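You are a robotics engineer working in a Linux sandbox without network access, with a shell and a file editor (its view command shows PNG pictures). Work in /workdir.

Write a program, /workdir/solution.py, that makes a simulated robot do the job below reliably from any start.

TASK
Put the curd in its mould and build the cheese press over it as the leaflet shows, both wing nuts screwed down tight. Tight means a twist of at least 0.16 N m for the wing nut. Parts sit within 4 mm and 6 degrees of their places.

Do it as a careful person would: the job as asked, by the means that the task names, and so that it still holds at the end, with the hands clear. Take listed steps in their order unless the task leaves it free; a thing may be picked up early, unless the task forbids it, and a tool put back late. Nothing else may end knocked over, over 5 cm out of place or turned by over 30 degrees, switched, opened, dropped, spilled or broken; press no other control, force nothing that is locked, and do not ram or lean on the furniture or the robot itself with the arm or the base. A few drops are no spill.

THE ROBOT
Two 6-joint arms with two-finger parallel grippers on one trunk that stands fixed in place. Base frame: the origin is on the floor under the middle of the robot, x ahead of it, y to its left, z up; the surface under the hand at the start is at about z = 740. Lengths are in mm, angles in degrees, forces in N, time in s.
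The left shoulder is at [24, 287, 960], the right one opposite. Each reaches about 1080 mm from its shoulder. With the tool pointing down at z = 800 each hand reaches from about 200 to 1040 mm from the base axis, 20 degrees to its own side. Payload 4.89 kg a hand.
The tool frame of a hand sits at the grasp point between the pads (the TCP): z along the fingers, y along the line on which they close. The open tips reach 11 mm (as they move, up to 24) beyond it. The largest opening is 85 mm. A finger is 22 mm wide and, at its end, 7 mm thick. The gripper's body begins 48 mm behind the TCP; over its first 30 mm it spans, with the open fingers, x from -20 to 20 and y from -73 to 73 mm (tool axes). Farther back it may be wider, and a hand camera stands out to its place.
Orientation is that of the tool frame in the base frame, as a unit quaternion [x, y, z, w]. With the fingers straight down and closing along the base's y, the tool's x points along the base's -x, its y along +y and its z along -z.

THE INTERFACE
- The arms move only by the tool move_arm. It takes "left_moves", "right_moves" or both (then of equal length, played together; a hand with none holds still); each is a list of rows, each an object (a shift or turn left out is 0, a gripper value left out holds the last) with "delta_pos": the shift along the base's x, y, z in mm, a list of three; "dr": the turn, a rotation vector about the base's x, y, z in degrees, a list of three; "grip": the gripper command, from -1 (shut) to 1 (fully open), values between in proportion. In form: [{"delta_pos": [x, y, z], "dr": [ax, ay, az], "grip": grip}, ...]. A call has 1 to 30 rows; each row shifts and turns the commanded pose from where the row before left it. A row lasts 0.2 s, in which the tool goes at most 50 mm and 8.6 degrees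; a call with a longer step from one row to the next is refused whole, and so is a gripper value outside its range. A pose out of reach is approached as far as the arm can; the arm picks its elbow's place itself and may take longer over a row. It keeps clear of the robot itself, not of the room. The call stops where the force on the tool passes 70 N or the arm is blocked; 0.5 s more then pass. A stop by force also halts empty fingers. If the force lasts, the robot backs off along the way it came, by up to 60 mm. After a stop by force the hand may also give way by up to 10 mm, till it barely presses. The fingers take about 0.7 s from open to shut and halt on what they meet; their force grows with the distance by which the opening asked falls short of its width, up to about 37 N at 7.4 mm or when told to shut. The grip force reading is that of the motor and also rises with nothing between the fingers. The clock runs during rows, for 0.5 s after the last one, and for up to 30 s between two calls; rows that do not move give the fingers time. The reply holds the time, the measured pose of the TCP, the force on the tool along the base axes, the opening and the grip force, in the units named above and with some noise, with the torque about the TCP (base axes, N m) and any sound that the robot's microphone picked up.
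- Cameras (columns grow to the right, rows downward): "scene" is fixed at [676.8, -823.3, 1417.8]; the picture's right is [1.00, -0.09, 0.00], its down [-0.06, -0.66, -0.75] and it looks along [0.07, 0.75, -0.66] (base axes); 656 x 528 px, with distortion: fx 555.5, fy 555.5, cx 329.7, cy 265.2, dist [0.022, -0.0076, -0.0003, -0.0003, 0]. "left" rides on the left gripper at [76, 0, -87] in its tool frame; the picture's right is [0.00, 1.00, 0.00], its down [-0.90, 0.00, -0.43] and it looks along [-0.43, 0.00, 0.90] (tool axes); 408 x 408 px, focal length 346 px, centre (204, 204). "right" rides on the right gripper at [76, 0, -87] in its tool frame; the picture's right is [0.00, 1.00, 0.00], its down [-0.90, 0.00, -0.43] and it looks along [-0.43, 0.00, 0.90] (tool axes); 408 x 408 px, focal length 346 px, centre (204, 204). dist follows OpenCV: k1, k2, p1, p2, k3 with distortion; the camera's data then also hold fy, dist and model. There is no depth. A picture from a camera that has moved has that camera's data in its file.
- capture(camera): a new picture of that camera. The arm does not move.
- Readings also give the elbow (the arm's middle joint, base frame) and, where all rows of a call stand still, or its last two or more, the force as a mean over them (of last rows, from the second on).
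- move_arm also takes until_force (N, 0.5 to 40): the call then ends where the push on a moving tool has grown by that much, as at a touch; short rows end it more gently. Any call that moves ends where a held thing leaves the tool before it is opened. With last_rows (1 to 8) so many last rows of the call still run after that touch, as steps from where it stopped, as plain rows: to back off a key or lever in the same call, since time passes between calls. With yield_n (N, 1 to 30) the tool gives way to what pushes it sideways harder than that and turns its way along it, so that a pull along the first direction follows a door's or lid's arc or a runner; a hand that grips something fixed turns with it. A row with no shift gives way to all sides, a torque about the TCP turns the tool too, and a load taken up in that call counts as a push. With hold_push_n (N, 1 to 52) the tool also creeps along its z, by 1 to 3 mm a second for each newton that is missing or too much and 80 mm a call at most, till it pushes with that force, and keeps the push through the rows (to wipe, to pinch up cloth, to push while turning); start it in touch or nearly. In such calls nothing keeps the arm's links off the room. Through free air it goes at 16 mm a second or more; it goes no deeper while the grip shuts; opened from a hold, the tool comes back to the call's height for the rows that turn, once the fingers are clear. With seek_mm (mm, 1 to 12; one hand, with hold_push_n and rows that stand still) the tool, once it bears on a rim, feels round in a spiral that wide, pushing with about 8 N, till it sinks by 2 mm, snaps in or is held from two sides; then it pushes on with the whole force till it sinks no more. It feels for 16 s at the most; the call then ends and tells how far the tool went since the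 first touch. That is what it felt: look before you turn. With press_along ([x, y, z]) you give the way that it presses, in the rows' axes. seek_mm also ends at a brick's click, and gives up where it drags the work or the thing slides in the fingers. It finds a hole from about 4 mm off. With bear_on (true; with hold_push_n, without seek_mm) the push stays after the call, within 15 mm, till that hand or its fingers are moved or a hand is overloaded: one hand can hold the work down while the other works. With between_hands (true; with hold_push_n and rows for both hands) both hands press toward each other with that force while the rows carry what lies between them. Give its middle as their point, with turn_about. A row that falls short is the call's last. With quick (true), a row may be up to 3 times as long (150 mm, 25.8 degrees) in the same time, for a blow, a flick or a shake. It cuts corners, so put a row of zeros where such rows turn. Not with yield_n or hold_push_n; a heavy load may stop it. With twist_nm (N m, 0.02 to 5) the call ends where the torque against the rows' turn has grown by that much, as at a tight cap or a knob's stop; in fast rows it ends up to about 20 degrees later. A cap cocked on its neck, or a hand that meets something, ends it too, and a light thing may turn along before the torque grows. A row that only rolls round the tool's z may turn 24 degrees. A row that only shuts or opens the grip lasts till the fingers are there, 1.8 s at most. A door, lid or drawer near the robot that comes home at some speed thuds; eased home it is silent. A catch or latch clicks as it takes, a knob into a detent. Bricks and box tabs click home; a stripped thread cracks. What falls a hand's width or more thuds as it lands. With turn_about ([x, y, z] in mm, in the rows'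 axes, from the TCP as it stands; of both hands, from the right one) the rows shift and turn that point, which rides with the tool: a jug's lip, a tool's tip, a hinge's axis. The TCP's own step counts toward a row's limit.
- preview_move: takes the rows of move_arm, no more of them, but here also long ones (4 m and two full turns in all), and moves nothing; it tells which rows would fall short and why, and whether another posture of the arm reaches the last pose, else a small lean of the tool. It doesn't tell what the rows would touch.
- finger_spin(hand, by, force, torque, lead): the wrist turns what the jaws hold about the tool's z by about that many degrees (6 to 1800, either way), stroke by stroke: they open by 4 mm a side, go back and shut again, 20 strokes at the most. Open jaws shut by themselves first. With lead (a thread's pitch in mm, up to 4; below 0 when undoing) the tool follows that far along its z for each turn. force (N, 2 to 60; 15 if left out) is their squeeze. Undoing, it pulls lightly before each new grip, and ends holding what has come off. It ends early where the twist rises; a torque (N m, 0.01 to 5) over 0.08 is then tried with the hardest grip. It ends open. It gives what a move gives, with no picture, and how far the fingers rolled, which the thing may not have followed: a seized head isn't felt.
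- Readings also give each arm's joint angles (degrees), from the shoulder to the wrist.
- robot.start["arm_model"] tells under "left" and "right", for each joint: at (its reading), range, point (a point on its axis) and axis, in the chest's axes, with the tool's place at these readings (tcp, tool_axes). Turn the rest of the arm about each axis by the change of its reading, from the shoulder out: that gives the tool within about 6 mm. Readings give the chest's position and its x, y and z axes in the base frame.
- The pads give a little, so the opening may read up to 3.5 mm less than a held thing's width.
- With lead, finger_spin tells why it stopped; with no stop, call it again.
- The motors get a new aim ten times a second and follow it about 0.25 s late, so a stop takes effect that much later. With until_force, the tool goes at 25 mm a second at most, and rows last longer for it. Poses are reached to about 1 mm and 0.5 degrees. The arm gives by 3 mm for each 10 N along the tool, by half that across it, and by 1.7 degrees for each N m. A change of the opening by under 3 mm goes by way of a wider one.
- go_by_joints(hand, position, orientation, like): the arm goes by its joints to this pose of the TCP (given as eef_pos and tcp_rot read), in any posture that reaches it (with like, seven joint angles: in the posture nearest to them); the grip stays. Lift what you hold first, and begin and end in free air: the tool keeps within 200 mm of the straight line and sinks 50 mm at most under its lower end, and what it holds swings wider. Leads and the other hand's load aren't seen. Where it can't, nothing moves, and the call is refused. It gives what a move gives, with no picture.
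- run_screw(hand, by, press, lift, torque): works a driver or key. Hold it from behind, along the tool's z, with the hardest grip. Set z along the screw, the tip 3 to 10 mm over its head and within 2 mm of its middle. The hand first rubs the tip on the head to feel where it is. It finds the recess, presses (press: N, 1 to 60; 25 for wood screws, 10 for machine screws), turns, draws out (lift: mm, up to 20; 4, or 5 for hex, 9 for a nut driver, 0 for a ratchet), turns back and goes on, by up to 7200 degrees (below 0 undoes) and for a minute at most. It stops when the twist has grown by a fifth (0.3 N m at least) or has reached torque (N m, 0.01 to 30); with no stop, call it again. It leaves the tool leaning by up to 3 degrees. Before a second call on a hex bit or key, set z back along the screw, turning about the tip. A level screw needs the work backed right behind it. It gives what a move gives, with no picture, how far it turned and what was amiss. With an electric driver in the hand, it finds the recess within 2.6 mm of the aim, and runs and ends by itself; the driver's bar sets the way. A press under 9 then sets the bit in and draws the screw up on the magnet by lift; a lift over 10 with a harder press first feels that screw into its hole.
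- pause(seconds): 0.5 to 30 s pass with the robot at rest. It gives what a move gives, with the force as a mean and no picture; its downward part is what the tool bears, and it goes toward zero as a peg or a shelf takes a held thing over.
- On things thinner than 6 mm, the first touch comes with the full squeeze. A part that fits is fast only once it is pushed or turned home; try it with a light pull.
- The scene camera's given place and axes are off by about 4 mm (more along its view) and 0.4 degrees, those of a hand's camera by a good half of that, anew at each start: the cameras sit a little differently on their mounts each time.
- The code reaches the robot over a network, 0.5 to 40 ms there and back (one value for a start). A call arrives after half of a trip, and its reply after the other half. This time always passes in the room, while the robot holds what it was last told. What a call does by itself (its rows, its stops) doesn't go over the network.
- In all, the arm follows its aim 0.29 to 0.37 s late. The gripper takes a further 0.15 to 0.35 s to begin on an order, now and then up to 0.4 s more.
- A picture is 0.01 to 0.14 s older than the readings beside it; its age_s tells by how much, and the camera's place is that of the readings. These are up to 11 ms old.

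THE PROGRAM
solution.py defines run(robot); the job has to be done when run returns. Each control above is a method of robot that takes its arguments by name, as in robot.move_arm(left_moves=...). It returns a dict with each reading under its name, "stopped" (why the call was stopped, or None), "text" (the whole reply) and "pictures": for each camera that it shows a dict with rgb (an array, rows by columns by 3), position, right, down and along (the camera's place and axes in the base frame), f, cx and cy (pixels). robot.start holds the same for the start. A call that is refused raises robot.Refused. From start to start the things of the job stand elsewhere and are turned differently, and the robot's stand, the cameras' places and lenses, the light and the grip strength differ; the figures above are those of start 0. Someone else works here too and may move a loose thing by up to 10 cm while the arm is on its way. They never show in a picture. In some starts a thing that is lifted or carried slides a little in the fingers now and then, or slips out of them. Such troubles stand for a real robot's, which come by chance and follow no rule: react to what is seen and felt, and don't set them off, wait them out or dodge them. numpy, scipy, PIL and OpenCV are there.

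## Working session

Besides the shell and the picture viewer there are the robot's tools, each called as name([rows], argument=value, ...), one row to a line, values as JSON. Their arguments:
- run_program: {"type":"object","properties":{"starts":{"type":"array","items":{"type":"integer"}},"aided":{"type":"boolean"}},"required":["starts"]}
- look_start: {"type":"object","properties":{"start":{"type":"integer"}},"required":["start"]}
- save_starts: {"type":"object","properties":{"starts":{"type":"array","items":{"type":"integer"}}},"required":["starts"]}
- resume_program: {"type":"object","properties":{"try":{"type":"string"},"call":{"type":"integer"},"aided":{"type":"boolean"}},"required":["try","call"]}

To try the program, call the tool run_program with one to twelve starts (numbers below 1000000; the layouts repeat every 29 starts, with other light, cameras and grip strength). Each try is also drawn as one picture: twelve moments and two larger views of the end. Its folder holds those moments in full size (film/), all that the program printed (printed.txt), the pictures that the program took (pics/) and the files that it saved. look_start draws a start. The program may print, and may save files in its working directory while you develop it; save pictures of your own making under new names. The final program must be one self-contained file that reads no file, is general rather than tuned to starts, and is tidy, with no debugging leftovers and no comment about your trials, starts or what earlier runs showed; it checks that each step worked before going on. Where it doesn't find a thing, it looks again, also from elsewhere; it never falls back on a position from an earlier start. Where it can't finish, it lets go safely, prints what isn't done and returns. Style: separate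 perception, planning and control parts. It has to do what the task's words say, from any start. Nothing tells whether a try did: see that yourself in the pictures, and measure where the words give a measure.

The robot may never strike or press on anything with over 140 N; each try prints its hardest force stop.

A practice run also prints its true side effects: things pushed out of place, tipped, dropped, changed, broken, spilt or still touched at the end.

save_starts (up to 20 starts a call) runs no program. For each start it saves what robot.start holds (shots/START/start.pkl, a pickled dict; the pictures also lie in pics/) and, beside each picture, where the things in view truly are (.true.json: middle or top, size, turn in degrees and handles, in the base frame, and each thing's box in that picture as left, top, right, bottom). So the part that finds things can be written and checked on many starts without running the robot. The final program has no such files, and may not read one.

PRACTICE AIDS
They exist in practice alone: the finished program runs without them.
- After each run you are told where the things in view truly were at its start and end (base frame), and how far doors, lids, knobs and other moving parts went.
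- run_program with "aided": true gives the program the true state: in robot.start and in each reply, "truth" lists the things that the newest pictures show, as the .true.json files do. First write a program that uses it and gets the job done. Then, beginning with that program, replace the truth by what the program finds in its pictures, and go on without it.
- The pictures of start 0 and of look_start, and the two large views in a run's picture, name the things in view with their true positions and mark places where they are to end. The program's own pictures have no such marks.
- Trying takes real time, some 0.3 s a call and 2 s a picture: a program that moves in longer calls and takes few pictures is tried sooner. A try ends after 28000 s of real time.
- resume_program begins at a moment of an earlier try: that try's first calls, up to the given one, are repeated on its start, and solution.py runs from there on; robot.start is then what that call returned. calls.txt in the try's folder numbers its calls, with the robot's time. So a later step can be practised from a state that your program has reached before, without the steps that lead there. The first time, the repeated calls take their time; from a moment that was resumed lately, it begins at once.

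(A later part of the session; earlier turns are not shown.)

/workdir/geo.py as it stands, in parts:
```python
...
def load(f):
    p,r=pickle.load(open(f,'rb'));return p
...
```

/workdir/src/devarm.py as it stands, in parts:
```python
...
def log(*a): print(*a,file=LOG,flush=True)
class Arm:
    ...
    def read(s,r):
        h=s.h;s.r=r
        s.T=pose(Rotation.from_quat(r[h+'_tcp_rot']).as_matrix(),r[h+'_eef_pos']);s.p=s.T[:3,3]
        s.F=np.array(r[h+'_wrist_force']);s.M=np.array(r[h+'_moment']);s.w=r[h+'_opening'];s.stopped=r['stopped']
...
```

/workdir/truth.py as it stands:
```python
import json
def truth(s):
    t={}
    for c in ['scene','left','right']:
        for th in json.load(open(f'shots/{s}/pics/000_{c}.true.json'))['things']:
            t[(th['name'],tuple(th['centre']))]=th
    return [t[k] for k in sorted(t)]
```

View /workdir/start0/pics/000_scene.png

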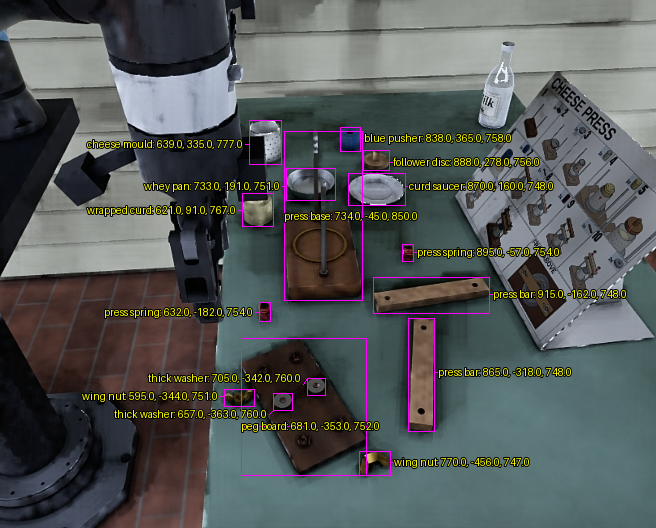

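```bash
cd /workdir && python3 -c "
from truth import truth
for t in truth(19): print(t)
" | cut -c1-260; cat runs/013_start24/log.txt | cut -c1-170 | sed -n 1,75p
```

```text
{'name': 'blue pusher', 'centre': [537.0, 329.0, 758.0], 'size': [46.0, 46.0, 36.0], 'yaw': -3.0, 'tilt': 0, 'foot_top_z': [740.0, 776.0]}
{'name': 'cheese mould', 'centre': [619.0, 266.0, 777.0], 'size': [69.0, 69.0, 74.0], 'yaw': 4.0, 'tilt': 0, 'foot_top_z': [740.0, 814.0]}
{'name': 'curd saucer', 'centre': [770.0, 310.0, 748.0], 'size': [120.0, 120.0, 16.0], 'yaw': -90.0, 'tilt': 0, 'foot_top_z': [740.0, 756.0]}
{'name': 'follower disc', 'centre': [674.0, 511.0, 756.0], 'size': [59.0, 59.0, 33.0], 'yaw': 16.0, 'tilt': 0, 'foot_top_z': [740.0, 773.0]}
{'name': 'peg board', 'centre': [638.0, -179.0, 752.0], 'size': [200.0, 100.0, 24.0], 'yaw': -89.0, 'tilt': 0, 'foot_top_z': [740.0, 764.0], 'box': [240, 106, 404, 186]}
{'name': 'press bar', 'centre': [518.0, -201.0, 748.0], 'size': [196.0, 32.0, 16.0], 'yaw': -102.0, 'tilt': 0, 'foot_top_z': [740.0, 756.0], 'box': [228, 13, 401, 81]}
{'name': 'press bar', 'centre': [821.0, -214.0, 748.0], 'size': [196.0, 32.0, 16.0], 'yaw': 166.0, 'tilt': 0, 'foot_top_z': [740.0, 756.0], 'box': [249, 204, 314, 317]}
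{'name': 'press base', 'centre': [647.0, 31.0, 850.0], 'size': [210.0, 124.0, 219.0], 'yaw': 13.0, 'tilt': 0, 'foot_top_z': [740.0, 959.0]}
{'name': 'press spring', 'centre': [712.0, -109.0, 748.0], 'size': [18.0, 18.0, 28.0], 'yaw': 93.0, 'tilt': 90, 'foot_top_z': [737.0, 760.0], 'box': [353, 189, 369, 211]}
{'name': 'press spring', 'centre': [794.0, -92.0, 754.0], 'size': [18.0, 18.0, 28.0], 'yaw': 144.0, 'tilt': 0, 'foot_top_z': [740.0, 768.0], 'box': [354, 242, 373, 261]}
{'name': 'thick washer', 'centre': [612.0, -180.0, 760.0], 'size': [25.0, 25.0, 5.0], 'yaw': -89.0, 'tilt': 0, 'foot_top_z': [758.0, 763.0], 'box': [313, 120, 334, 141]}
{'name': 'thick washer', 'centre': [664.0, -178.0, 760.0], 'size': [25.0, 25.0, 5.0], 'yaw': -89.0, 'tilt': 0, 'foot_top_z': [758.0, 763.0], 'box': [309, 161, 329, 180]}
{'name': 'whey pan', 'centre': [796.0, 472.0, 751.0], 'size': [104.0, 104.0, 21.0], 'yaw': 93.0, 'tilt': 0, 'foot_top_z': [740.0, 761.0]}
{'name': 'wing nut', 'centre': [563.0, -217.0, 747.0], 'size': [42.0, 16.0, 22.0], 'yaw': 20.0, 'tilt': 119, 'foot_top_z': [735.0, 759.0], 'box': [282, 71, 306, 106]}
{'name': 'wing nut', 'centre': [723.0, -160.0, 748.0], 'size': [42.0, 16.0, 22.0], 'yaw': -175.0, 'tilt': 90, 'foot_top_z': [734.0, 761.0], 'box': [314, 192, 332, 221]}
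{'name': 'wrapped curd', 'centre': [762.0, 191.0, 767.0], 'size': [57.0, 57.0, 54.0], 'yaw': -147.0, 'tilt': 0, 'foot_top_z': [740.0, 794.0]}
pan down     t=11.5 p=[631.3 199.2 771.1] aim=[0.7 0.1 0. ] F=[0.3 0.6 0.1] M=[ 0.    0.   -0.02] w=19.3 gf=0.2  
pan grip     t=12.7 p=[631.5 199.1 771.6] aim=[ 0.5  0.2 -0.5] F=[ 0.1 -0.9  0.9] M=[-0.21 -0.06 -0.02] w=4.5 gf=19.5  
lift         t=14.0 p=[632.5 200.5 800.9] aim=[-0.5 -1.2  0.2] F=[-1.4  0.1 -1.5] M=[0.05 0.01 0.02] w=4.5 gf=18.9  
pan over     t=23.2 p=[701.3 -16.7 819.9] aim=[-0.2  0.1  0.9] F=[ 0.1  0.7 -0.9] M=[0.04 0.03 0.02] w=4.5 gf=19.4  
pan put      t=25.8 p=[700.8 -17.7 807.2] aim=[0. 0. 0.] F=[-1.2  0.   0.7] M=[-0.1  -0.01 -0.04] w=4.5 gf=19.0 stopped in row 10 (left hand): the force on the tool chang
  target [701.19981432 -17.02534966 805.62555339]
open         t=27.1 p=[700.4 -17.  806.5] aim=[ 0.4 -0.7  0.7] F=[-0.2 -0.3 -0.2] M=[0.   0.02 0.  ] w=13.8 gf=0.1  
   truth pan [735.0, -59.0, 785.0] -58.0 0 [774.0, 795.0]
mould down   t=41.1 p=[508.7 142.1 804.4] aim=[ 0.3 -0.1  1.1] F=[-0.4  0.3 -0.3] M=[-0.03 -0.03 -0.03] w=85.2 gf=0.1  
mould grip   t=43.2 p=[508.8 142.1 804.5] aim=[ 0.2 -0.1  1. ] F=[0.  1.2 3.2] M=[0.01 0.03 0.02] w=68.6 gf=21.9  
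lift         t=44.4 p=[508.3 143.4 834.1] aim=[ 0.7 -1.4  1.4] F=[ 0.5 -0.1 -0.2] M=[0.03 0.   0.04] w=68.6 gf=21.4  
mould over   t=53.9 p=[735.8 -60.  874.6] aim=[-1.1 -1.1  1.8] F=[-0.2 -0.5  1.1] M=[0.   0.   0.02] w=68.6 gf=21.8  
mould put    t=58.3 p=[737.  -57.4 842.9] aim=[0. 0. 0.] F=[-0.5  0.7  0.6] M=[ 0.06 -0.03 -0.01] w=68.6 gf=21.4 stopped in row 19 (left hand): the force on the tool chan
  target [736.  -60.  843.5]
open         t=59.5 p=[737.  -57.4 842.9] aim=[0. 0. 0.] F=[0.4 0.1 0.7] M=[ 0.04  0.01 -0.02] w=78.2 gf=0.1  
   truth mould [737.0, -57.0, 815.0] -125.0 0 [778.0, 852.0]
   truth mould [737.0, -57.0, 815.0] -125.0 0 [778.0, 852.0]
   truth curd [843.0, 292.0, 767.0] -151.0 0 [740.0, 794.0]
   truth curd [843.0, 292.0, 767.0] -151.0 0 [740.0, 794.0]
curd down    t=77.2 p=[843.4 291.6 798. ] aim=[-0.4  0.4  0. ] F=[ 0.   0.3 -0.9] M=[-0.02  0.04 -0.01] w=74.7 gf=0.1  
curd grip    t=79.2 p=[843.5 291.8 798.1] aim=[-0.5  0.2 -0.1] F=[ 0.   0.8 -0.4] M=[ 0.    0.03 -0.02] w=56.9 gf=22.4  
lift         t=80.5 p=[842.4 292.1 827.9] aim=[ 0.6 -0.1  0.1] F=[-0.2 -0.5 -1.7] M=[-0.02 -0.01  0.  ] w=56.9 gf=21.5  
curd over    t=90.4 p=[736.5 -57.4 919.4] aim=[ 0.4 -0.1  0.9] F=[ 0.4  0.5 -2.8] M=[ 0.02 -0.02  0.  ] w=56.9 gf=21.3  
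curd put     t=95.9 p=[738.7 -57.7 875. ] aim=[-1.7  0.7 -1. ] F=[ 1.3  0.5 -1.1] M=[ 0.02  0.01 -0.01] w=56.9 gf=22.2  
  target [737. -57. 874.]
open         t=97.1 p=[738.8 -57.7 875. ] aim=[-1.8  0.7 -1. ] F=[1.1 0.  0.3] M=[0.02 0.01 0.03] w=65.7 gf=0.2  
   truth curd [738.0, -55.0, 809.0] -155.0 0 [782.0, 836.0]
   truth mould [737.0, -55.0, 815.0] -124.0 0 [778.0, 852.0]
foll down    t=111.2 p=[635.5 370.7 779.9] aim=[-0.5  1.3 -0.9] F=[-0.7 -0.2  0. ] M=[ 0.01  0.   -0.02] w=34.1 gf=0.0  
foll grip    t=112.4 p=[635.6 370.6 780. ] aim=[-0.6  1.4 -1. ] F=[-0.2  0.5  0.9] M=[-0.02 -0.01  0.  ] w=14.0 gf=21.8  
lift         t=113.7 p=[636. 371. 810.] aim=[-1.  1. -1.] F=[0.6 0.2 0.2] M=[0.01 0.01 0.01] w=14.0 gf=21.6  
foll over    t=121.2 p=[737.2 -54.8 901.2] aim=[-0.3 -0.3 -0.6] F=[-0.4  0.7  0. ] M=[ 0.   -0.03  0.  ] w=14.0 gf=21.7  
foll put     t=125.1 p=[738.4 -55.6 875.8] aim=[0. 0. 0.] F=[-0.1 -0.7  0.9] M=[0.03 0.   0.  ] w=14.0 gf=21.8 stopped in row 17 (left hand): the force on the tool change
  target [737. -55. 876.]
open         t=126.3 p=[738.4 -55.6 875.8] aim=[0. 0. 0.] F=[ 0.1 -0.2  0.3] M=[ 0.02 -0.01  0.02] w=21.8 gf=0.1  
   truth foll [738.0, -56.0, 852.0] 62.0 0 [836.0, 869.0]
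   truth foll [738.0, -56.0, 852.0] 62.0 0 [836.0, 869.0]
push down    t=140.6 p=[751.8 272.3 778.1] aim=[-0.8  0.7  1.9] F=[-0.9 -0.7 -0.6] M=[0.   0.01 0.  ] w=66.3 gf=0.1  
push grip    t=142.7 p=[751.7 272.3 778.2] aim=[-0.7  0.7  1.8] F=[0.7 0.1 2.5] M=[-0.03  0.01  0.02] w=45.3 gf=21.8  
lift         t=144.0 p=[751.1 271.7 808.1] aim=[-0.1  1.3  1.9] F=[ 0.6 -0.4 -1.1] M=[ 0.    0.   -0.02] w=45.3 gf=22.1  
push over    t=153.5 p=[738.1 -54.8 916.4] aim=[-0.5  1.4  1.5] F=[ 0.1 -0.7 -0.6] M=[0.02 0.   0.02] w=45.3 gf=21.5  
push put     t=157.8 p=[737.9 -57.  886. ] aim=[0. 0. 0.] F=[0.7 0.1 1.1] M=[-0.01 -0.01  0.01] w=45.3 gf=22.3 stopped in row 19 (left hand): the force on the tool change
  target [738.  -56.  888.5]
open         t=159.5 p=[737.2 -57.3 885.9] aim=[0.7 0.3 0.1] F=[0.3 0.7 0. ] M=[ 0.02 -0.02  0.01] w=55.6 gf=0.1  
   truth push [737.0, -57.0, 866.0] -72.0 0 [848.0, 884.0]
bar1 down    t=177.3 p=[ 752.3 -364.8  765.8] aim=[-0.3  3.8  0.6] F=[ 0.   0.9 -1.2] M=[-0.02 -0.02  0.  ] w=49.9 gf=0.0  
bar1 grip    t=179.2 p=[ 752.1 -364.7  765.8] aim=[-0.1  3.7  0.6] F=[-0.9  0.   0.5] M=[0.09 0.   0.06] w=32.0 gf=21.3  
lift         t=180.5 p=[ 752.  -364.4  796.9] aim=[ 0.   3.4 -0.5] F=[-0.1  0.  -0.5] M=[ 0.01 -0.03 -0.01] w=32.0 gf=21.3  
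bar1 over    t=191.0 p=[735.7 -59.9 989.2] aim=[0.4 2.4 0.5] F=[ 0.3 -0.1 -0.7] M=[ 0.02 -0.02  0.04] w=32.0 gf=21.8  
bar1 touch   t=193.1 p=[735.7 -62.5 985. ] aim=[0. 0. 0.] F=[-0.8 -0.3  1. ] M=[ 0.07 -0.11  0.01] w=32.0 gf=21.6 stopped in row 8 (right hand): the force on the tool cha
bar1 seek    t=205.4 p=[739.1 -57.7 909.6] aim=[0. 0. 0.] F=[0.1 0.  2.2] M=[ 0.03 -0.06 -0.02] w=32.0 gf=21.8 stopped in row 3 (right hand): it sank and bears again, or 
bar1 slid    t=206.4 p=[739.  -57.9 914.7] aim=[0.1 0.2 0.7] F=[ 0.6  0.6 -0.6] M=[ 0.   -0.02 -0.01] w=32.0 gf=21.5  
   truth bar1 [736.0, -60.0, 892.0] 38.0 0 [884.0, 900.0]
spr0 down    t=219.9 p=[563.8 -92.7 775.9] aim=[-0.8 -0.3  1.1] F=[0.4 0.5 0.7] M=[ 0.    0.02 -0.01] w=36.5 gf=0.1  
spr0 grip    t=221.1 p=[563.9 -92.7 775.9] aim=[-0.9 -0.3  1.1] F=[-0.1 -1.1  1. ] M=[-0.02 -0.02 -0.04] w=17.7 gf=22.0  
lift         t=222.4 p=[562.8 -93.1 805.6] aim=[0.2 0.1 1.4] F=[ 0.4 -0.4  0.4] M=[-0.04  0.    0.  ] w=17.7 gf=21.9  
spr0 over    t=228.9 p=[ 796.   -11.6 1000.9] aim=[-0.5  1.9  0.7] F=[-0.6  0.  -0.3] M=[0.   0.01 0.02] w=17.7 gf=21.5  
spr0 touch   t=231.5 p=[796.  -11.6 990.9] aim=[-0.2  0.1  1.1] F=[ 0.2  0.2 -0.8] M=[0.01 0.01 0.01] w=17.7 gf=22.2  
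spr0 slid    t=234.8 p=[796.1 -11.8 941. ] aim=[-0.3  0.3  1. ] F=[-0.2  0.3  0.2] M=[0.01 0.01 0.  ] w=17.7 gf=22.0  
   truth spr0 [796.0, -11.0, 914.0] -162.0 0 [900.0, 928.0]
spr1 down    t=250.2 p=[ 700.5 -210.6  776.5] aim=[-1.5  1.6  0.5] F=[ 0.7 -1.3  1.7] M=[ 0.27  0.16 -0.12] w=36.7 gf=0.1  
spr1 grip    t=251.5 p=[ 700.4 -210.3  776.5] aim=[-1.4  1.3  0.5] F=[ 2.3 -2.5  0.7] M=[ 0.27  0.22 -0.17] w=17.0 gf=22.0  
lift         t=252.7 p=[ 700.6 -210.   805.3] aim=[-1.6  1.   1.7] F=[-0.5 -0.6 -0.6] M=[ 0.01 -0.01  0.02] w=17.0 gf=21.7  
spr1 over    t=260.8 p=[ 675.7 -109.4 1000.6] aim=[0.1 0.6 1.3] F=[0.5 0.4 0. ] M=[-0.02 -0.02  0.  ] w=17.0 gf=21.7  
spr1 touch   t=263.3 p=[ 676.2 -109.4  995.7] aim=[0. 0. 0.] F=[-0.8  0.1  0.3] M=[ 0.    0.03 -0.03] w=17.0 gf=20.9 stopped in row 10 (right hand): the force on the tool
spr1 seek    t=271.0 p=[ 674.3 -109.2  931.5] aim=[0. 0. 0.] F=[ 0.6 -0.3  1.8] M=[0.01 0.   0.01] w=17.0 gf=21.9 stopped in row 3 (right hand): it sank and bears again, 
spr1 slid    t=272.2 p=[ 673.9 -109.6  941.4] aim=[0.4 0.4 0.6] F=[-2.   2.1 -0.8] M=[0.09 0.04 0.  ] w=17.0 gf=21.9  
   truth spr1 [673.0, -108.0, 909.0] -71.0 2 [895.0, 923.0]
bar2 down    t=282.8 p=[ 852.  -300.8  767. ] aim=[ 0.   0.8 -0.6] F=[-0.5 -0.1 -0.2] M=[-0.01  0.02 -0.02] w=50.1 gf=0.0  
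bar2 grip    t=284.8 p=[ 852.2 -300.7  765.9] aim=[-0.2  0.7  0.5] F=[0.8 0.1 0.4] M=[ 0.13  0.04 -0.01] w=31.8 gf=21.3  
lift         t=286.1 p=[ 853.4 -301.1  797.5] aim=[-1.4  1.1 -1.1] F=[-0.1  0.4 -1.5] M=[-0.01  0.02  0.01] w=31.8 gf=21.3  
bar2 over    t=296.6 p=[736.9 -60.  991.1] aim=[ 0.   0.6 -0.2] F=[ 0.4  0.3 -1.1] M=[-0.01  0.03  0.  ] w=31.8 gf=21.9  
bar2 touch   t=299.2 p=[736.2 -60.5 982.4] aim=[-0.2  0.5 -1. ] F=[1.2 0.1 1.7] M=[-0.12  0.16  0.04] w=31.8 gf=22.1  
bar2 slid    t=300.8 p=[736.5 -60.5 973.1] aim=[0. 0. 0.] F=[ 0.4 -0.2 -1.3] M=[ 0.02 -0.03 -0.06] w=31.8 gf=21.5 stopped in row 5 (right hand): the force on the tool cha
   truth bar2 [736.0, -61.0, 956.0] 39.0 8 [934.0, 978.0]
```

```bash
cd /workdir && sed -n 76,200p runs/013_start24/log.txt | cut -c1-150 | awk 'NR<22 || /truth|stopped|pull|touch|spin/' | head -70; ls runs/010_start24 runs/013_start24 | tr '\n' ' ' | cut -c1-900
```

```text
was0 down    t=314.9 p=[ 582.9 -307.8  779.8] aim=[0.1 0.8 1.2] F=[ 0.4 -0.1 -0.1] M=[-0.01 -0.03  0.03] w=38.4 gf=0.1  
was0 grip    t=316.1 p=[ 582.3 -306.8  780. ] aim=[ 0.7 -0.2  1. ] F=[-1.6  0.2 -0.6] M=[ 0.   -0.02 -0.02] w=24.8 gf=21.8  
lift         t=317.4 p=[ 583.1 -308.4  810.9] aim=[-0.1  1.4  0.1] F=[ 0.5 -0.2 -0.4] M=[ 0.    0.02 -0.02] w=24.8 gf=22.1  
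was0 over    t=326.9 p=[796.8 -12.9 987.6] aim=[0.4 1.4 0.3] F=[0.2 0.2 0. ] M=[ 0.   -0.01  0.01] w=24.8 gf=21.7  
was0 touch   t=329.7 p=[796.5 -11.8 978.9] aim=[-0.7  0.3 -0.9] F=[0.2 0.2 1.8] M=[ 0.03 -0.02  0.  ] w=24.8 gf=21.6  
was0 slid    t=331.1 p=[796.6 -11.8 977.8] aim=[0. 0. 0.] F=[0.2 0.4 1.2] M=[-0.03 -0.01  0.01] w=24.8 gf=21.5 stopped in row 2 (right hand): the forc
   truth was0 [796.0, -11.0, 954.0] -139.0 9 [949.0, 958.0]
was1 down    t=345.4 p=[ 634.6 -305.8  780.2] aim=[ 0.4 -0.2  0.8] F=[ 0.4  0.3 -0.6] M=[0.   0.01 0.02] w=38.1 gf=0.1  
was1 grip    t=346.6 p=[ 634.6 -305.8  780.1] aim=[ 0.4 -0.2  0.9] F=[ 0.5 -0.5  0.4] M=[0.03 0.04 0.  ] w=24.8 gf=21.8  
lift         t=347.8 p=[ 633.6 -306.3  810.6] aim=[1.4 0.3 0.4] F=[-0.1  0.4 -1.1] M=[-0.04 -0.05  0.03] w=24.8 gf=21.8  
was1 over    t=356.7 p=[ 676.1 -107.8  997.7] aim=[0. 0. 0.] F=[-0.6  0.5  0.3] M=[-0.01 -0.04 -0.02] w=24.8 gf=21.5 stopped in row 1 (right hand): th
was1 touch   t=361.4 p=[ 674.9 -108.5  981.3] aim=[0. 0. 0.] F=[0.5 0.4 1. ] M=[-0.01 -0.02 -0.01] w=24.8 gf=22.2 stopped in row 20 (right hand): the 
was1 seek    t=365.7 p=[ 673.1 -107.6  964.5] aim=[0. 0. 0.] F=[0.3 0.7 1.6] M=[ 0.   -0.02  0.02] w=24.8 gf=22.1 stopped in row 3 (right hand): it sa
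was1 slid    t=367.0 p=[ 672.8 -107.7  972.4] aim=[0.3 0.1 0.6] F=[-0.2 -1.3 -0.3] M=[ 0.01  0.01 -0.01] w=24.8 gf=22.1  
   truth was1 [673.0, -108.0, 946.0] -139.0 0 [943.0, 949.0]
nut0 down    t=381.3 p=[ 548.9 -153.2  764.8] aim=[-0.9  0.2  0.7] F=[ 0.  -0.1 -0.3] M=[-0.01  0.01 -0.03] w=34.1 gf=0.1  
nut0 grip    t=382.8 p=[ 548.9 -153.2  764.7] aim=[-0.9  0.2  0.8] F=[-0.4  0.2  0.9] M=[-0.01  0.02 -0.01] w=16.0 gf=21.5  
lift         t=384.0 p=[ 548.6 -153.3  796. ] aim=[-0.6  0.3 -0.5] F=[-0.5  0.2 -0.9] M=[ 0.03 -0.03  0.01] w=16.0 gf=21.8  
touch        t=398.3 p=[796.  -11.2 982.2] aim=[0. 0. 0.] F=[-0.5  0.5 -0.1] M=[-0.02  0.03 -0.01] w=16.0 gf=21.7 stopped in row 9 (right hand): the f
turn90       t=400.1 p=[796.3 -11.3 981.9] aim=[0. 0. 0.] F=[2.9 1.2 2.1] M=[ 0.06 -0.12  0.03] w=16.0 gf=21.6  
   truth nut0 [796.0, -12.0, 968.0] -159.0 0 [957.0, 979.0]
   truth nut0 [796.0, -11.0, 968.0] 111.0 0 [957.0, 979.0]
   truth nut0 [796.0, -12.0, 968.0] 26.0 0 [957.0, 979.0]
pull         t=404.9 p=[795.8 -11.5 981.3] aim=[0. 0. 0.] F=[ 0.6  0.1 -0.2] M=[ 0.   -0.05  0.01] w=16.0 gf=21.6 stopped in row 3 (right hand): the f
   truth nut0 [796.0, -11.0, 967.0] -153.0 0 [956.0, 978.0]
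   truth nut0 [796.0, -11.0, 965.0] 46.0 0 [954.0, 976.0]
   truth nut0 [796.0, -11.0, 963.0] -134.0 0 [952.0, 974.0]
   truth nut0 [796.0, -12.0, 962.0] 46.0 0 [951.0, 973.0]
turn180      t=495.3 p=[797.  -11.7 972.4] aim=[0. 0. 0.] F=[ 1.6 -1.   0.3] M=[ 0.01  0.   -0.2 ] w=15.0 gf=21.5 stopped in row 8 (right hand): the t
   truth nut0 [797.0, -13.0, 961.0] -71.0 0 [950.0, 972.0]
stopped in row 8 (right hand): the torque grew by the amount asked; the commanded pose is now the measured one
touch        t=525.1 p=[ 674.3 -110.   982.1] aim=[0. 0. 0.] F=[-3.1 -2.2 -1.6] M=[-0.02  0.01  0.  ] w=15.8 gf=21.8 stopped in row 9 (right hand): th
   truth nut1 [674.0, -108.0, 969.0] -68.0 0 [958.0, 980.0]
spin         t=567.5 p=[ 673.8 -108.6  980.4] aim=[0. 0. 0.] F=[-0.2 -0.5 -0.3] M=[ 0.02 -0.02 -0.04] w=25.2 gf=0.0  
   truth nut1 [674.0, -109.0, 968.0] 87.0 0 [957.0, 979.0]
spin         t=618.7 p=[ 674.  -108.7  980.2] aim=[0. 0. 0.] F=[-0.1 -0.2  0.2] M=[ 0.    0.03 -0.01] w=23.3 gf=0.1  
   truth nut1 [674.0, -109.0, 968.0] 87.0 0 [957.0, 979.0]
runs/010_start24: bar1_held.pkl bar1_held.png bar1_over.pkl bar1_over.png bar1_put.pkl bar1_put.png bar1_t.pkl bar1_t.png bar2_held.pkl bar2_held.png bar2_over.pkl bar2_over.png bar2_put.pkl bar2_put.png bar2_t.pkl bar2_t.png calls.txt curd_done.pkl curd_done.png curd_held.pkl curd_held.png curd_over.pkl curd_over.png curd_put.pkl curd_put.png curd_t.pkl curd_t.png film film.png foll_done.pkl foll_done.png foll_held.pkl foll_held.png foll_over.pkl foll_over.png foll_put.pkl foll_put.png foll_t.pkl foll_t.png log.txt mould_done.pkl mould_done.png mould_held.pkl mould_held.png mould_over.pkl mould_over.png mould_put.pkl mould_put.png mould_t.pkl mould_t.png nut0_held.pkl nut0_held.png nut0_over.pkl nut0_over.png nut0_t.pkl nut0_t.png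 pan_done.pkl pan_done.png pan_held.pkl pan_held.png pan_over.pkl pan_over.png pan_put.pkl pan_put.png pan_t.pkl pan_t.png pics printed.txt push_done.pkl push_
```

```bash
cd /workdir && python3 - <<'E'
import pickle
d=pickle.load(open('shots/0/start.pkl','rb'))
for k,v in d.items():
    if k not in('pictures','text'): print(k,str(v)[:700])
print(d['text'][:1500])
E
tail -25 runs/013_start24/calls.txt | cut -c1-220; cat runs/013_start24/printed.txt | head
```

```text
stopped None
clock 0.0
left_eef_pos [593.0, 139.0, 1030.6]
left_tcp_rot [0.0, 1.0, 0.0, 0.0]
left_wrist_force [0.1, -0.8, 0.9]
left_moment [-0.05, 0.03, 0.04]
left_opening 85.0
left_grasp_force 0.1
left_joint angles [14.9, 14.7, 0.0, 89.8, 104.5, 90.0, 14.9]
left_elbow [162.1, 384.0, 1370.8]
right_eef_pos [611.4, -456.4, 1091.1]
right_tcp_rot [0.001, 1.0, 0.0, 0.0]
right_wrist_force [0.3, -2.0, 0.3]
right_moment [0.04, -0.01, 0.02]
right_opening 85.1
right_grasp_force 0.1
right_joint angles [-17.8, 6.4, 0.0, 90.9, 97.3, 90.0, -17.7]
right_elbow [106.4, -429.1, 1379.8]
chest position [0.1, -0.3, 960.0]
chest axes [[1.0, -0.0002, 0.0], [0.0002, 1.0, 0.0], [0.0, 0.0, 1.0]]
arm_model {'left': {'at': [14.93, 14.73, 0.0, 89.8, 104.52, 89.98, 14.92], 'range': [[-170.0, 170.0], [-95.0, 112.0], [0.0, 0.0], [2.0, 164.0], [-66.0, 273.0], [-170.0, 170.0], [-175.0, 175.0]], 'point': [[60.0, 420.0, 0.0], [24.5, 286.7, 0.0], [24.5, 286.7, 0.0], [162.6, 385.4, 411.0], [529.3, 287.7, 312.7], [496.5, 164.9, 312.7], [593.2, 139.1, 212.7]], 'axis': [[0.0, 0.0, -1.0], [0.2576, 0.9663, 0.0], [0.0, 0.0, 0.0], [0.2576, 0.9663, 0.0], [-0.2576, -0.9663, 0.0], [0.9663, -0.2576, -0.0001], [0.0002, 0.0003, 1.0]], 'slides': [False, False, False, False, False, False, False], 'tcp': [593.1, 139.1, 70.6], 'tool_axes': [[-1.0, 0.0002, 0.0002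], [0.0002, 1.0, -0.0003], [-0.0002, -0.0003, -1.0]]}, 'righ
clock: 0.0
left_eef_pos: [593.0, 139.0, 1030.6]
left_tcp_rot: [0.0, 1.0, 0.0, 0.0]
left_wrist_force: [0.1, -0.8, 0.9]
left_moment: [-0.05, 0.03, 0.04]
left_opening: 85.0
left_grasp_force: 0.1
left_joint angles: [14.9, 14.7, 0.0, 89.8, 104.5, 90.0, 14.9]
left_elbow: [162.1, 384.0, 1370.8]
right_eef_pos: [611.4, -456.4, 1091.1]
right_tcp_rot: [0.001, 1.0, 0.0, 0.0]
right_wrist_force: [0.3, -2.0, 0.3]
right_moment: [0.04, -0.01, 0.02]
right_opening: 85.1
right_grasp_force: 0.1
right_joint angles: [-17.8, 6.4, 0.0, 90.9, 97.3, 90.0, -17.7]
right_elbow: [106.4, -429.1, 1379.8]
chest position: [0.1, -0.3, 960.0]
chest axes: [[1.0, -0.0002, 0.0], [0.0002, 1.0, 0.0], [0.0, 0.0, 1.0]]
339 502.3 s move_arm
340 504.1 s move_arm
341 506.1 s move_arm
342 506.9 s move_arm
343 507.8 s move_arm
344 508.6 s move_arm
345 509.4 s move_arm
346 510.7 s move_arm
347 511.9 s move_arm
348 514.2 s move_arm
349 517.5 s move_arm
350 519.5 s move_arm
351 520.3 s move_arm
352 521.1 s move_arm
353 522.0 s move_arm
354 522.8 s move_arm
355 525.1 s move_arm
356 525.1 s capture
357 567.5 s finger_spin
358 567.5 s capture
359 618.7 s finger_spin
360 618.7 s capture
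361 620.0 s move_arm
362 621.0 s move_arm
363 621.0 s capture
```

```bash
cd /workdir && grep -n "turn\|grip  " runs/013_start24/log.txt | sed -n '1,8p;38,60p' | cut -c1-170; python3 - <<'E'
import pickle,glob
d=pickle.load(open('shots/0/start.pkl','rb'))
print(d['arm_model']['right']['point'][0],d['arm_model']['right']['range'])
for s in (1,5,17,33):
    d=pickle.load(open(f'shots/{s}/start.pkl','rb'))
    print(d['chest position'],d['chest axes'][0],d['left_eef_pos'],d['right_eef_pos'],d['left_tcp_rot'],d['arm_model']['left']['point'][0])
E
grep -h -o "stopped in row[^F]*" runs/*/log.txt | sed 's/row [0-9]*//; s/(.* hand)//' | cut -c1-260 | sort | uniq -c | sort -rn | head -20
```

```text
2:pan grip     t=12.7 p=[631.5 199.1 771.6] aim=[ 0.5  0.2 -0.5] F=[ 0.1 -0.9  0.9] M=[-0.21 -0.06 -0.02] w=4.5 gf=19.5  
10:mould grip   t=43.2 p=[508.8 142.1 804.5] aim=[ 0.2 -0.1  1. ] F=[0.  1.2 3.2] M=[0.01 0.03 0.02] w=68.6 gf=21.9  
21:curd grip    t=79.2 p=[843.5 291.8 798.1] aim=[-0.5  0.2 -0.1] F=[ 0.   0.8 -0.4] M=[ 0.    0.03 -0.02] w=56.9 gf=22.4  
30:foll grip    t=112.4 p=[635.6 370.6 780. ] aim=[-0.6  1.4 -1. ] F=[-0.2  0.5  0.9] M=[-0.02 -0.01  0.  ] w=14.0 gf=21.8  
39:push grip    t=142.7 p=[751.7 272.3 778.2] aim=[-0.7  0.7  1.8] F=[0.7 0.1 2.5] M=[-0.03  0.01  0.02] w=45.3 gf=21.8  
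47:bar1 grip    t=179.2 p=[ 752.1 -364.7  765.8] aim=[-0.1  3.7  0.6] F=[-0.9  0.   0.5] M=[0.09 0.   0.06] w=32.0 gf=21.3  
55:spr0 grip    t=221.1 p=[563.9 -92.7 775.9] aim=[-0.9 -0.3  1.1] F=[-0.1 -1.1  1. ] M=[-0.02 -0.02 -0.04] w=17.7 gf=22.0  
62:spr1 grip    t=251.5 p=[ 700.4 -210.3  776.5] aim=[-1.4  1.3  0.5] F=[ 2.3 -2.5  0.7] M=[ 0.27  0.22 -0.17] w=17.0 gf=22.0  
127:grip         t=468.6 p=[795.3 -11.6 975.9] aim=[ 0.5  0.1 -1.6] F=[ 0.6 -0.4 -0.6] M=[0.   0.01 0.  ] w=14.8 gf=21.8  
128:turn180      t=471.3 p=[796.9 -10.6 975.2] aim=[-1.1 -0.9 -1.9] F=[4.4 3.1 1.9] M=[ 0.02 -0.04  0.04] w=14.8 gf=22.2  
129:turn-180     t=475.6 p=[795.9 -11.7 974.6] aim=[-0.1  0.2 -1.3] F=[-0.1 -0.8  0.4] M=[0.   0.02 0.01] w=49.8 gf=0.1  
130:grip         t=477.0 p=[795.8 -11.5 974.8] aim=[ 0.   0.  -1.5] F=[-0.6  0.8  0.3] M=[ 0.02  0.02 -0.04] w=15.0 gf=21.7  
131:turn180      t=479.6 p=[796.9 -10.9 974. ] aim=[-1.1 -0.6 -1.7] F=[2.9 1.8 1.5] M=[0.02 0.01 0.03] w=15.0 gf=21.9  
132:turn-180     t=483.9 p=[795.7 -12.7 973.6] aim=[ 0.1  1.2 -1.3] F=[-0.7  0.   0.2] M=[ 0.   -0.03  0.01] w=49.9 gf=0.2  
133:grip         t=485.3 p=[795.6 -12.2 973.4] aim=[ 0.2  0.7 -1.1] F=[0.2 2.2 0.8] M=[ 0.04 -0.01  0.03] w=14.6 gf=21.5  
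134:turn180      t=487.8 p=[797.6 -11.1 973. ] aim=[-1.8 -0.4 -1.7] F=[5.9 3.3 0.1] M=[ 0.1  -0.12  0.05] w=14.6 gf=21.3  
136:turn-180     t=491.9 p=[794.9 -10.9 972. ] aim=[ 0.9 -0.6 -0.7] F=[-0.5  0.6 -0.4] M=[-0.03  0.   -0.01] w=49.7 gf=0.1  
137:grip         t=493.3 p=[795.4 -11.4 972.7] aim=[ 0.4 -0.1 -1.4] F=[ 1.6 -1.9  1.6] M=[-0.06 -0.02  0.  ] w=14.8 gf=22.0  
138:turn180      t=495.3 p=[797.  -11.7 972.4] aim=[0. 0. 0.] F=[ 1.6 -1.   0.3] M=[ 0.01  0.   -0.2 ] w=15.0 gf=21.5 stopped in row 8 (right hand): the torque grew by th
148:right joints allow a turn about the tool's z of: [60.0, -280.0]
154:nut1 grip    t=510.7 p=[ 645.7 -457.7  764.4] aim=[1.3 0.7 1.1] F=[0.5 0.2 0. ] M=[0.   0.01 0.01] w=15.8 gf=21.8  
[60.0, -420.0, 0.0] [[-170.0, 170.0], [-95.0, 112.0], [0.0, 0.0], [2.0, 164.0], [-66.0, 273.0], [-170.0, 170.0], [-175.0, 175.0]]
[0.1, 0.1, 959.9] [1.0, 0.0, 0.0] [520.4, 208.0, 1092.3] [523.8, -198.8, 1060.7] [0.0, 1.0, 0.0, 0.0] [60.0, 420.0, 0.0]
[-0.0, 0.1, 960.1] [1.0, -0.0002, 0.0] [552.3, 94.8, 1079.0] [640.8, -404.7, 1077.0] [0.0, 1.0, 0.0, 0.0] [60.0, 420.0, 0.0]
[-0.0, 0.1, 960.0] [1.0, -0.0002, 0.0] [568.0, 258.6, 1028.8] [510.3, -232.1, 1088.0] [0.0, 1.0, 0.0, 0.0] [60.0, 420.0, 0.0]
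[0.2, -0.0, 959.9] [1.0, -0.0002, 0.0] [595.2, 149.1, 997.1] [600.0, -330.0, 1059.3] [0.0, 1.0, 0.0, 0.0] [60.0, 420.0, 0.0]
     26 stopped in  : the force on the tool changed by as much as was asked; the commanded pose now lies on the row's line, as far along as the tool got 
      8 stopped in  : it sank and bears again, or is held from two sides; the commanded pose is now the measured one 
      1 stopped in  : the torque grew by the amount asked; the commanded pose is now the measured one 
      1 stopped in  : the torque grew by the amount asked; the commanded pose is now the measured one
      1 stopped in  : the force on the tool passed its limit at 80 N (the readings are from after the stop); the commanded pose is now the measured one 
```

```bash
cd /workdir && cat src/t2.py src/t3.py | cut -c1-230; grep -il "drag" runs/*/log.txt runs/*/printed.txt 2>/dev/null; cat runs/002_start1/printed.txt | cut -c1-200 | head -20; for d in 004_start0 005_start0 006_start0 007_start0; do echo $d; cut -c1-160 runs/$d/printed.txt | head -14; done
```

```text
def run(robot):
    R=Arm(robot,'right');rng=np.random.default_rng(0)
    def e(t):
        qa=R.link.solve(R.aim);qm=R.link.solve(R.T)
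        log(f'{t:10s} {(R.p-R.aim[:3,3]).round(1)}',(qm-qa).round(2)[:3])
    for mode in range(4):
      log('mode',mode)
      for k in range(4):
        T=pose(down(rng.uniform(-60,60)),[rng.uniform(600,800),rng.uniform(-480,-300),rng.uniform(880,1000)])
        R.go(T);e('big')
        if mode==0:
            for i in range(3): R.by([0,0,-3],step=1);e(' 3mm')
        if mode==1:
            R.by([0,0,-30],step=6);e(' 30/6');R.by([0,0,-6],step=1);e(' 6/1')
        if mode==2:
            R.by([0,0,-30],step=3,until_force=5);e(' 30/3uf');R.by([0,0,-6],step=1,until_force=5);e(' 6/1uf')
        if mode==3:
            for i in range(2):
                R.rows([dict(delta_pos=[1,1,1]),dict(delta_pos=[-1.6,-1.6,-1.6]),dict(delta_pos=[1,1,1]),dict(delta_pos=[-.4,-.4,-.4]),{},{}]);e(' dither')
def run(robot):
    L,R=Arm(robot,'left'),Arm(robot,'right');tr={}
    def cap(a,n):
        r=a.cap(n)
        for t in r['truth']: tr[(t['name'],tuple(t['centre']))]=t
    for t in robot.start['truth']: tr[(t['name'],tuple(t['centre']))]=t
    def both(TL,TR):
        n=int(np.ceil(max(np.linalg.norm(T[:3,3]-a.aim[:3,3]) for a,T in((L,TL),(R,TR)))/48))
        rows=[[dict(delta_pos=list((T[:3,3]-a.aim[:3,3])/n))]*n for a,T in((L,TL),(R,TR))]
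        r=robot.move_arm(left_moves=rows[0],right_moves=rows[1])
        for a,T in((L,TL),(R,TR)):a.read(r);a.aim=T
    for k,(x,yl,yr) in enumerate([(545,170,-400),(790,170,-400),(790,460,-130),(545,460,-130)]):
        both(pose(down(0),[x,yl,1070]),pose(down(0),[x,yr,1070]));cap(L,f'svL{k}');cap(R,f'svR{k}')
    B=np.array([t for t in tr.values() if t['name']=='press base'][0]['centre'])
    def calib(a):
        for k,(yaw,z,back) in enumerate([(0,1000,30),(-110,1040,50),(110,1000,20)]):
            yaw=yaw-a.link.side*20;Rm=down(yaw);p=np.array([B[0],B[1],z])+Rm[:,0]*back
            while not a.link.reaches(pose(Rm,p)): p=p+10*unit((a.link.shoulder-p)*[1,1,0])
            a.go(pose(Rm,p),step=48);cap(a,f'cal{a.h[0]}{k}')
    R.go(pose(down(0),[500,-450,1070]),step=48);calib(L);L.go(pose(down(0),[500,450,1070]),step=48);calib(R)
    def view(a,c,az,el,d):
        for extra in range(0,50,8):
          for azz in (az,az*0.6):
            al=heading(azz)*np.sin(np.radians(el+extra))-UP*np.cos(np.radians(el+extra));Rm=spin(heading(azz+90),25.4-el-extra)@down(azz)
            T=pose(Rm,c-al*d-Rm@[76,0,-87])
            if a.link.reaches(T): return T
    k=0
    for t in list(tr.values()):
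        if t['name'] in('wing nut','press spring') and (t['tilt'] or t['foot_top_z'][0]>741 or (t['name']=='wing nut' and k==0)):
            c=np.array(t['centre'])
            if np.linalg.norm(c[:2]-B[:2])<150: d=330
            else: d=200
            for j,az in enumerate((-35,35)):
                T=view(R,c,az,25,d)
                if T is None: continue
                if j==0:R.go(shifted(T,[0,0,max(0,1010-T[2,3])*0.7]),step=48) if R.link.reaches(shifted(T,[0,0,max(0,1010-T[2,3])*0.7])) else None
                R.go(T,step=48);cap(R,f'cl{k}_{j}')
            json.dump(t,open(f'cl{k}.json','w'));k+=1
            R.go(pose(down(0),[min(R.p[0],750),R.p[1],1010]),step=48)
    json.dump(list(tr.values()),open('truth.json','w'))
runs/006_start0/printed.txt
004_start0
clock: 1.4
left_eef_pos: [597.6, 251.5, 1099.6]
left_tcp_rot: [0.0, 1.0, -0.002, 0.0]
left_wrist_force: [-0.7, -0.5, -0.1]
left_moment: [0.02, 0.0, 0.01]
left_opening: 85.0
left_grasp_force: 0.1
left_joint angles: [3.6, 7.7, 0.0, 88.1, 95.8, 89.8, 3.5]
left_elbow: [116.4, 411.6, 1380.2]
right_eef_pos: [611.6, -456.3, 1090.9]
right_tcp_rot: [0.001, 1.0, 0.0, 0.0]
right_wrist_force: [0.1, -0.2, 0.2]
right_moment: [0.01, 0.01, -0.01]
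right_opening: 85.1
005_start0
[{"name": "press base", "centre": [734.0, -45.0, 850.0], "size": [210.0, 124.0, 219.0], "yaw": -90.0, "tilt": 0, "foot_top_z": [740.0, 959.0]}, {"name": "whey p
006_start0
start 0.0 [ 611.4 -456.4 1091.1] [ 0.    0.   -0.11] [0.3, -2.0, 0.3] 85.1 0.1 None
dz-120 1.2 [ 609.3 -456.8  969.3] [ 0.11  0.   -0.11] [-0.1, 0.2, 0.6] 85.1 0.0 None
pause 2.3 [ 609.4 -456.9  969.4] [ 0.    0.   -0.11] [0.3, -0.3, -0.1] 85.1 0.1 None
pause 3.8 [ 609.4 -456.9  969.3] [ 0.    0.   -0.11] [0.0, -1.3, 0.2] 85.1 0.0 None
dy-120 5.2 [ 608.8 -578.4  969.5] [ 0.11 -0.11 -0.11] [0.5, -0.3, -0.3] 85.1 0.0 None
zero 6.0 [ 608.9 -578.3  969.6] [ 0.    0.   -0.11] [0.0, -1.1, -0.4] 85.1 0.1 None
dx.3 6.8 [ 609.8 -577.6  970.5] [ 0.    0.   -0.11] [0.2, 0.5, 0.4] 85.1 0.1 None
dx.3 7.6 [ 611.1 -577.5  970.6] [ 0.    0.   -0.11] [-0.4, -0.9, 0.9] 85.1 0.1 None
dx-.6 8.8 [ 611.  -576.6  970.6] [ 0.    0.   -0.11] [-0.1, -0.5, 0.4] 85.1 0.2 None
rz60 10.5 [ 611.  -576.6  970.6] [ 0.12  0.   60.1 ] [-0.2, 0.8, 0.7] 85.1 0.0 None
rz-60 12.1 [ 611.  -576.7  970.8] [ 0.   -0.11  0.  ] [1.2, 0.3, -1.0] 85.1 0.0 None
over 15.2 [ 640.1 -560.8  774.5] [ 0.   -0.11  0.11] [-0.3, 0.5, -0.1] 85.1 0.1 None
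touch 21.1 [ 640.7 -560.   750.8] [ 0.   -0.11  0.11] [0.3, 0.0, 1.0] 85.1 0.3 stopped in row 26 (right hand): the force on the tool changed by as much as was a
  p 22.1 [ 640.6 -560.   750.8] [ 0.   -0.11  0.11] [0.1, 0.4, 0.5] 85.1 0.3 None
007_start0
zero       t=1.4 err [0.1 0.2 0. ] rot [ 0.   0.  -0.1]
big        t=2.6 err [-2.1 -0.9  0. ] rot [-0.1  0.1 -0.1]
tiny       t=3.5 err [-1.9 -1.3 -0.4] rot [ 0.   0.  -0.1]
tiny       t=4.3 err [-1.9 -1.3 -0.4] rot [ 0.   0.  -0.1]
tiny       t=5.1 err [-1.9 -1.3 -0.4] rot [ 0.   0.  -0.1]
tiny       t=5.9 err [-1.9 -1.3 -0.4] rot [ 0.   0.  -0.1]
tiny       t=6.7 err [-1.9 -1.3 -0.4] rot [ 0.   0.  -0.1]
big        t=7.9 err [-0.2 -0.7 -0.7] rot [-0.1  0.1 -0.1]
tiny*5     t=9.6 err [-0.6 -1.  -0.5] rot [ 0.   0.  -0.1]
tiny*5     t=11.2 err [-0.6 -1.  -0.6] rot [ 0.   0.  -0.1]
big+0      t=13.0 err [-0.1 -0.3 -1.5] rot [ 0.   0.  -0.1]
tiny       t=13.8 err [-0.2 -0.3 -1.5] rot [ 0.   0.  -0.1]
big+slow   t=16.0 err [ 0.  -0.1 -0.4] rot [ 0.   0.  -0.1]
big+slow   t=18.2 err [-0.2  0.3 -0.1] rot [ 0.   0.  -0.1]cat: runs/002_start1/printed.txt: No such file or directory
```

```bash
cd /workdir && sed -n 15,60p runs/006_start0/printed.txt | cut -c1-200 | tail -22; python3 - <<'E'
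import re
t=open('runs/013_start24/log.txt').read().split('\n')
print('\n'.join(x[:200] for x in t[139:153]))
E
```

```text
over 25.1 [ 640.3 -559.7  774.4] [ 0.   -0.11  0.11] [-0.2, -0.4, 0.6] 68.1 0.1 None
touch 29.8 [ 639.6 -559.8  756.7] [0. 0. 0.] [0.1, -0.3, 0.7] 68.1 0.2 stopped in row 21 (right hand): the force on the tool changed by as much as was asked; the commanded pose now lies on the row's l
  p 30.9 [ 639.7 -559.8  756.8] [ 0.   -0.11  0.11] [0.2, 0.2, -0.3] 68.1 0.0 None
over 33.8 [ 640.5 -560.7  775. ] [ 0.11  0.34 -0.34] [-0.7, 0.1, -0.1] 42.4 0.1 None
touch 37.2 [ 639.9 -560.1  762.3] [ 0.    0.46 -0.34] [1.1, 0.3, -0.1] 42.4 0.0 stopped in row 15 (right hand): the force on the tool changed by as much as was asked; the commanded pose now lies on th
  p 38.3 [ 640.  -560.2  762.4] [ 0.11  0.34 -0.34] [-0.2, -0.5, -0.2] 42.4 0.1 None
over 41.2 [ 641.1 -559.4  774.5] [ 0.   -0.11  0.11] [0.2, 0.1, -0.1] 21.5 0.0 None
touch 44.5 [ 639.9 -559.6  764.1] [0.   0.   0.11] [0.3, -0.6, 0.4] 21.5 0.2 stopped in row 14 (right hand): the force on the tool changed by as much as was asked; the commanded pose now lies on the r
  p 45.5 [ 640.  -559.6  764.1] [ 0.   -0.11  0.11] [0.3, -0.1, 0.8] 21.5 0.0 None
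over 48.5 [ 640.  -559.6  774.6] [ 0.   -0.11  0.11] [0.7, 0.3, 0.4] 0.0 27.9 None
touch 51.6 [ 640.1 -560.3  763.8] [0.   0.   0.11] [0.4, 0.4, 1.6] 0.0 27.8 stopped in row 13 (right hand): the force on the tool changed by as much as was asked; the commanded pose now lies on the ro
  p 52.6 [ 640.1 -560.3  763.8] [ 0.   -0.11  0.11] [0.2, 0.5, 0.4] 0.0 27.6 None
look 59.1 [ 570.4  -86.9 1103.3] [ 49.95 -49.82  79.44] [-0.3, 0.3, 0.3] 85.1 0.2 None
rod 77.9 [ 736.4 -122.5  950.4] [-0.34 -0.11 -0.11] [-0.6, -4.1, 0.6] 7.4 36.8 None
drag 79.3 [ 736.5 -140.2  950.1] [ 0.11 -0.34 -0.11] [1.8, 2.6, 2.8] 7.4 36.6 None
drag 80.8 [ 735.  -158.6  950.2] [ 0.69 -0.11  0.11] [-1.3, 5.3, 2.9] 7.4 37.0 None
drag 82.2 [ 734.5 -179.9  949.7] [0. 0. 0.] [-2.6, 1.9, 1.0] 7.0 36.4 None
drag 83.6 [ 735.9 -199.5  950.1] [ 0.11 -0.34 -0.34] [3.7, 4.2, 2.6] 7.9 36.8 None
ht_eef_pos: [797.0, -11.7, 972.4]
right_tcp_rot: [0.696, 0.718, 0.001, 0.004]
right_wrist_force: [1.6, -1.0, 0.3]
right_moment: [0.01, 0.0, -0.2]
right_opening: 15.0
right_grasp_force: 21.5
right_joint angles: [20.0, 52.9, 0.0, 37.5, 90.6, 90.4, 108.2]
right_elbow: [378.5, -298.1, 1214.4]
right joints allow a turn about the tool's z of: [60.0, -280.0]
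chest position: [-0.0, 0.2, 960.0]
chest axes: [[1.0, 0.0, 0.0], [0.0, 1.0, 0.0], [0.0, 0.0, 1.0]]
stops so far: 2, the hardest at 80 N
stopped in row 8 (right hand): the torque grew by the amount asked; the commanded pose is now the measured one
nut1 down    t=509.4 p=[ 645.7 -457.7  764.5] aim=[1.3 0.7 1. ] F=[ 0.4 -0.4  0.3] M=[-0.02  0.   -0.01] w=34.3 gf=0.0  
```

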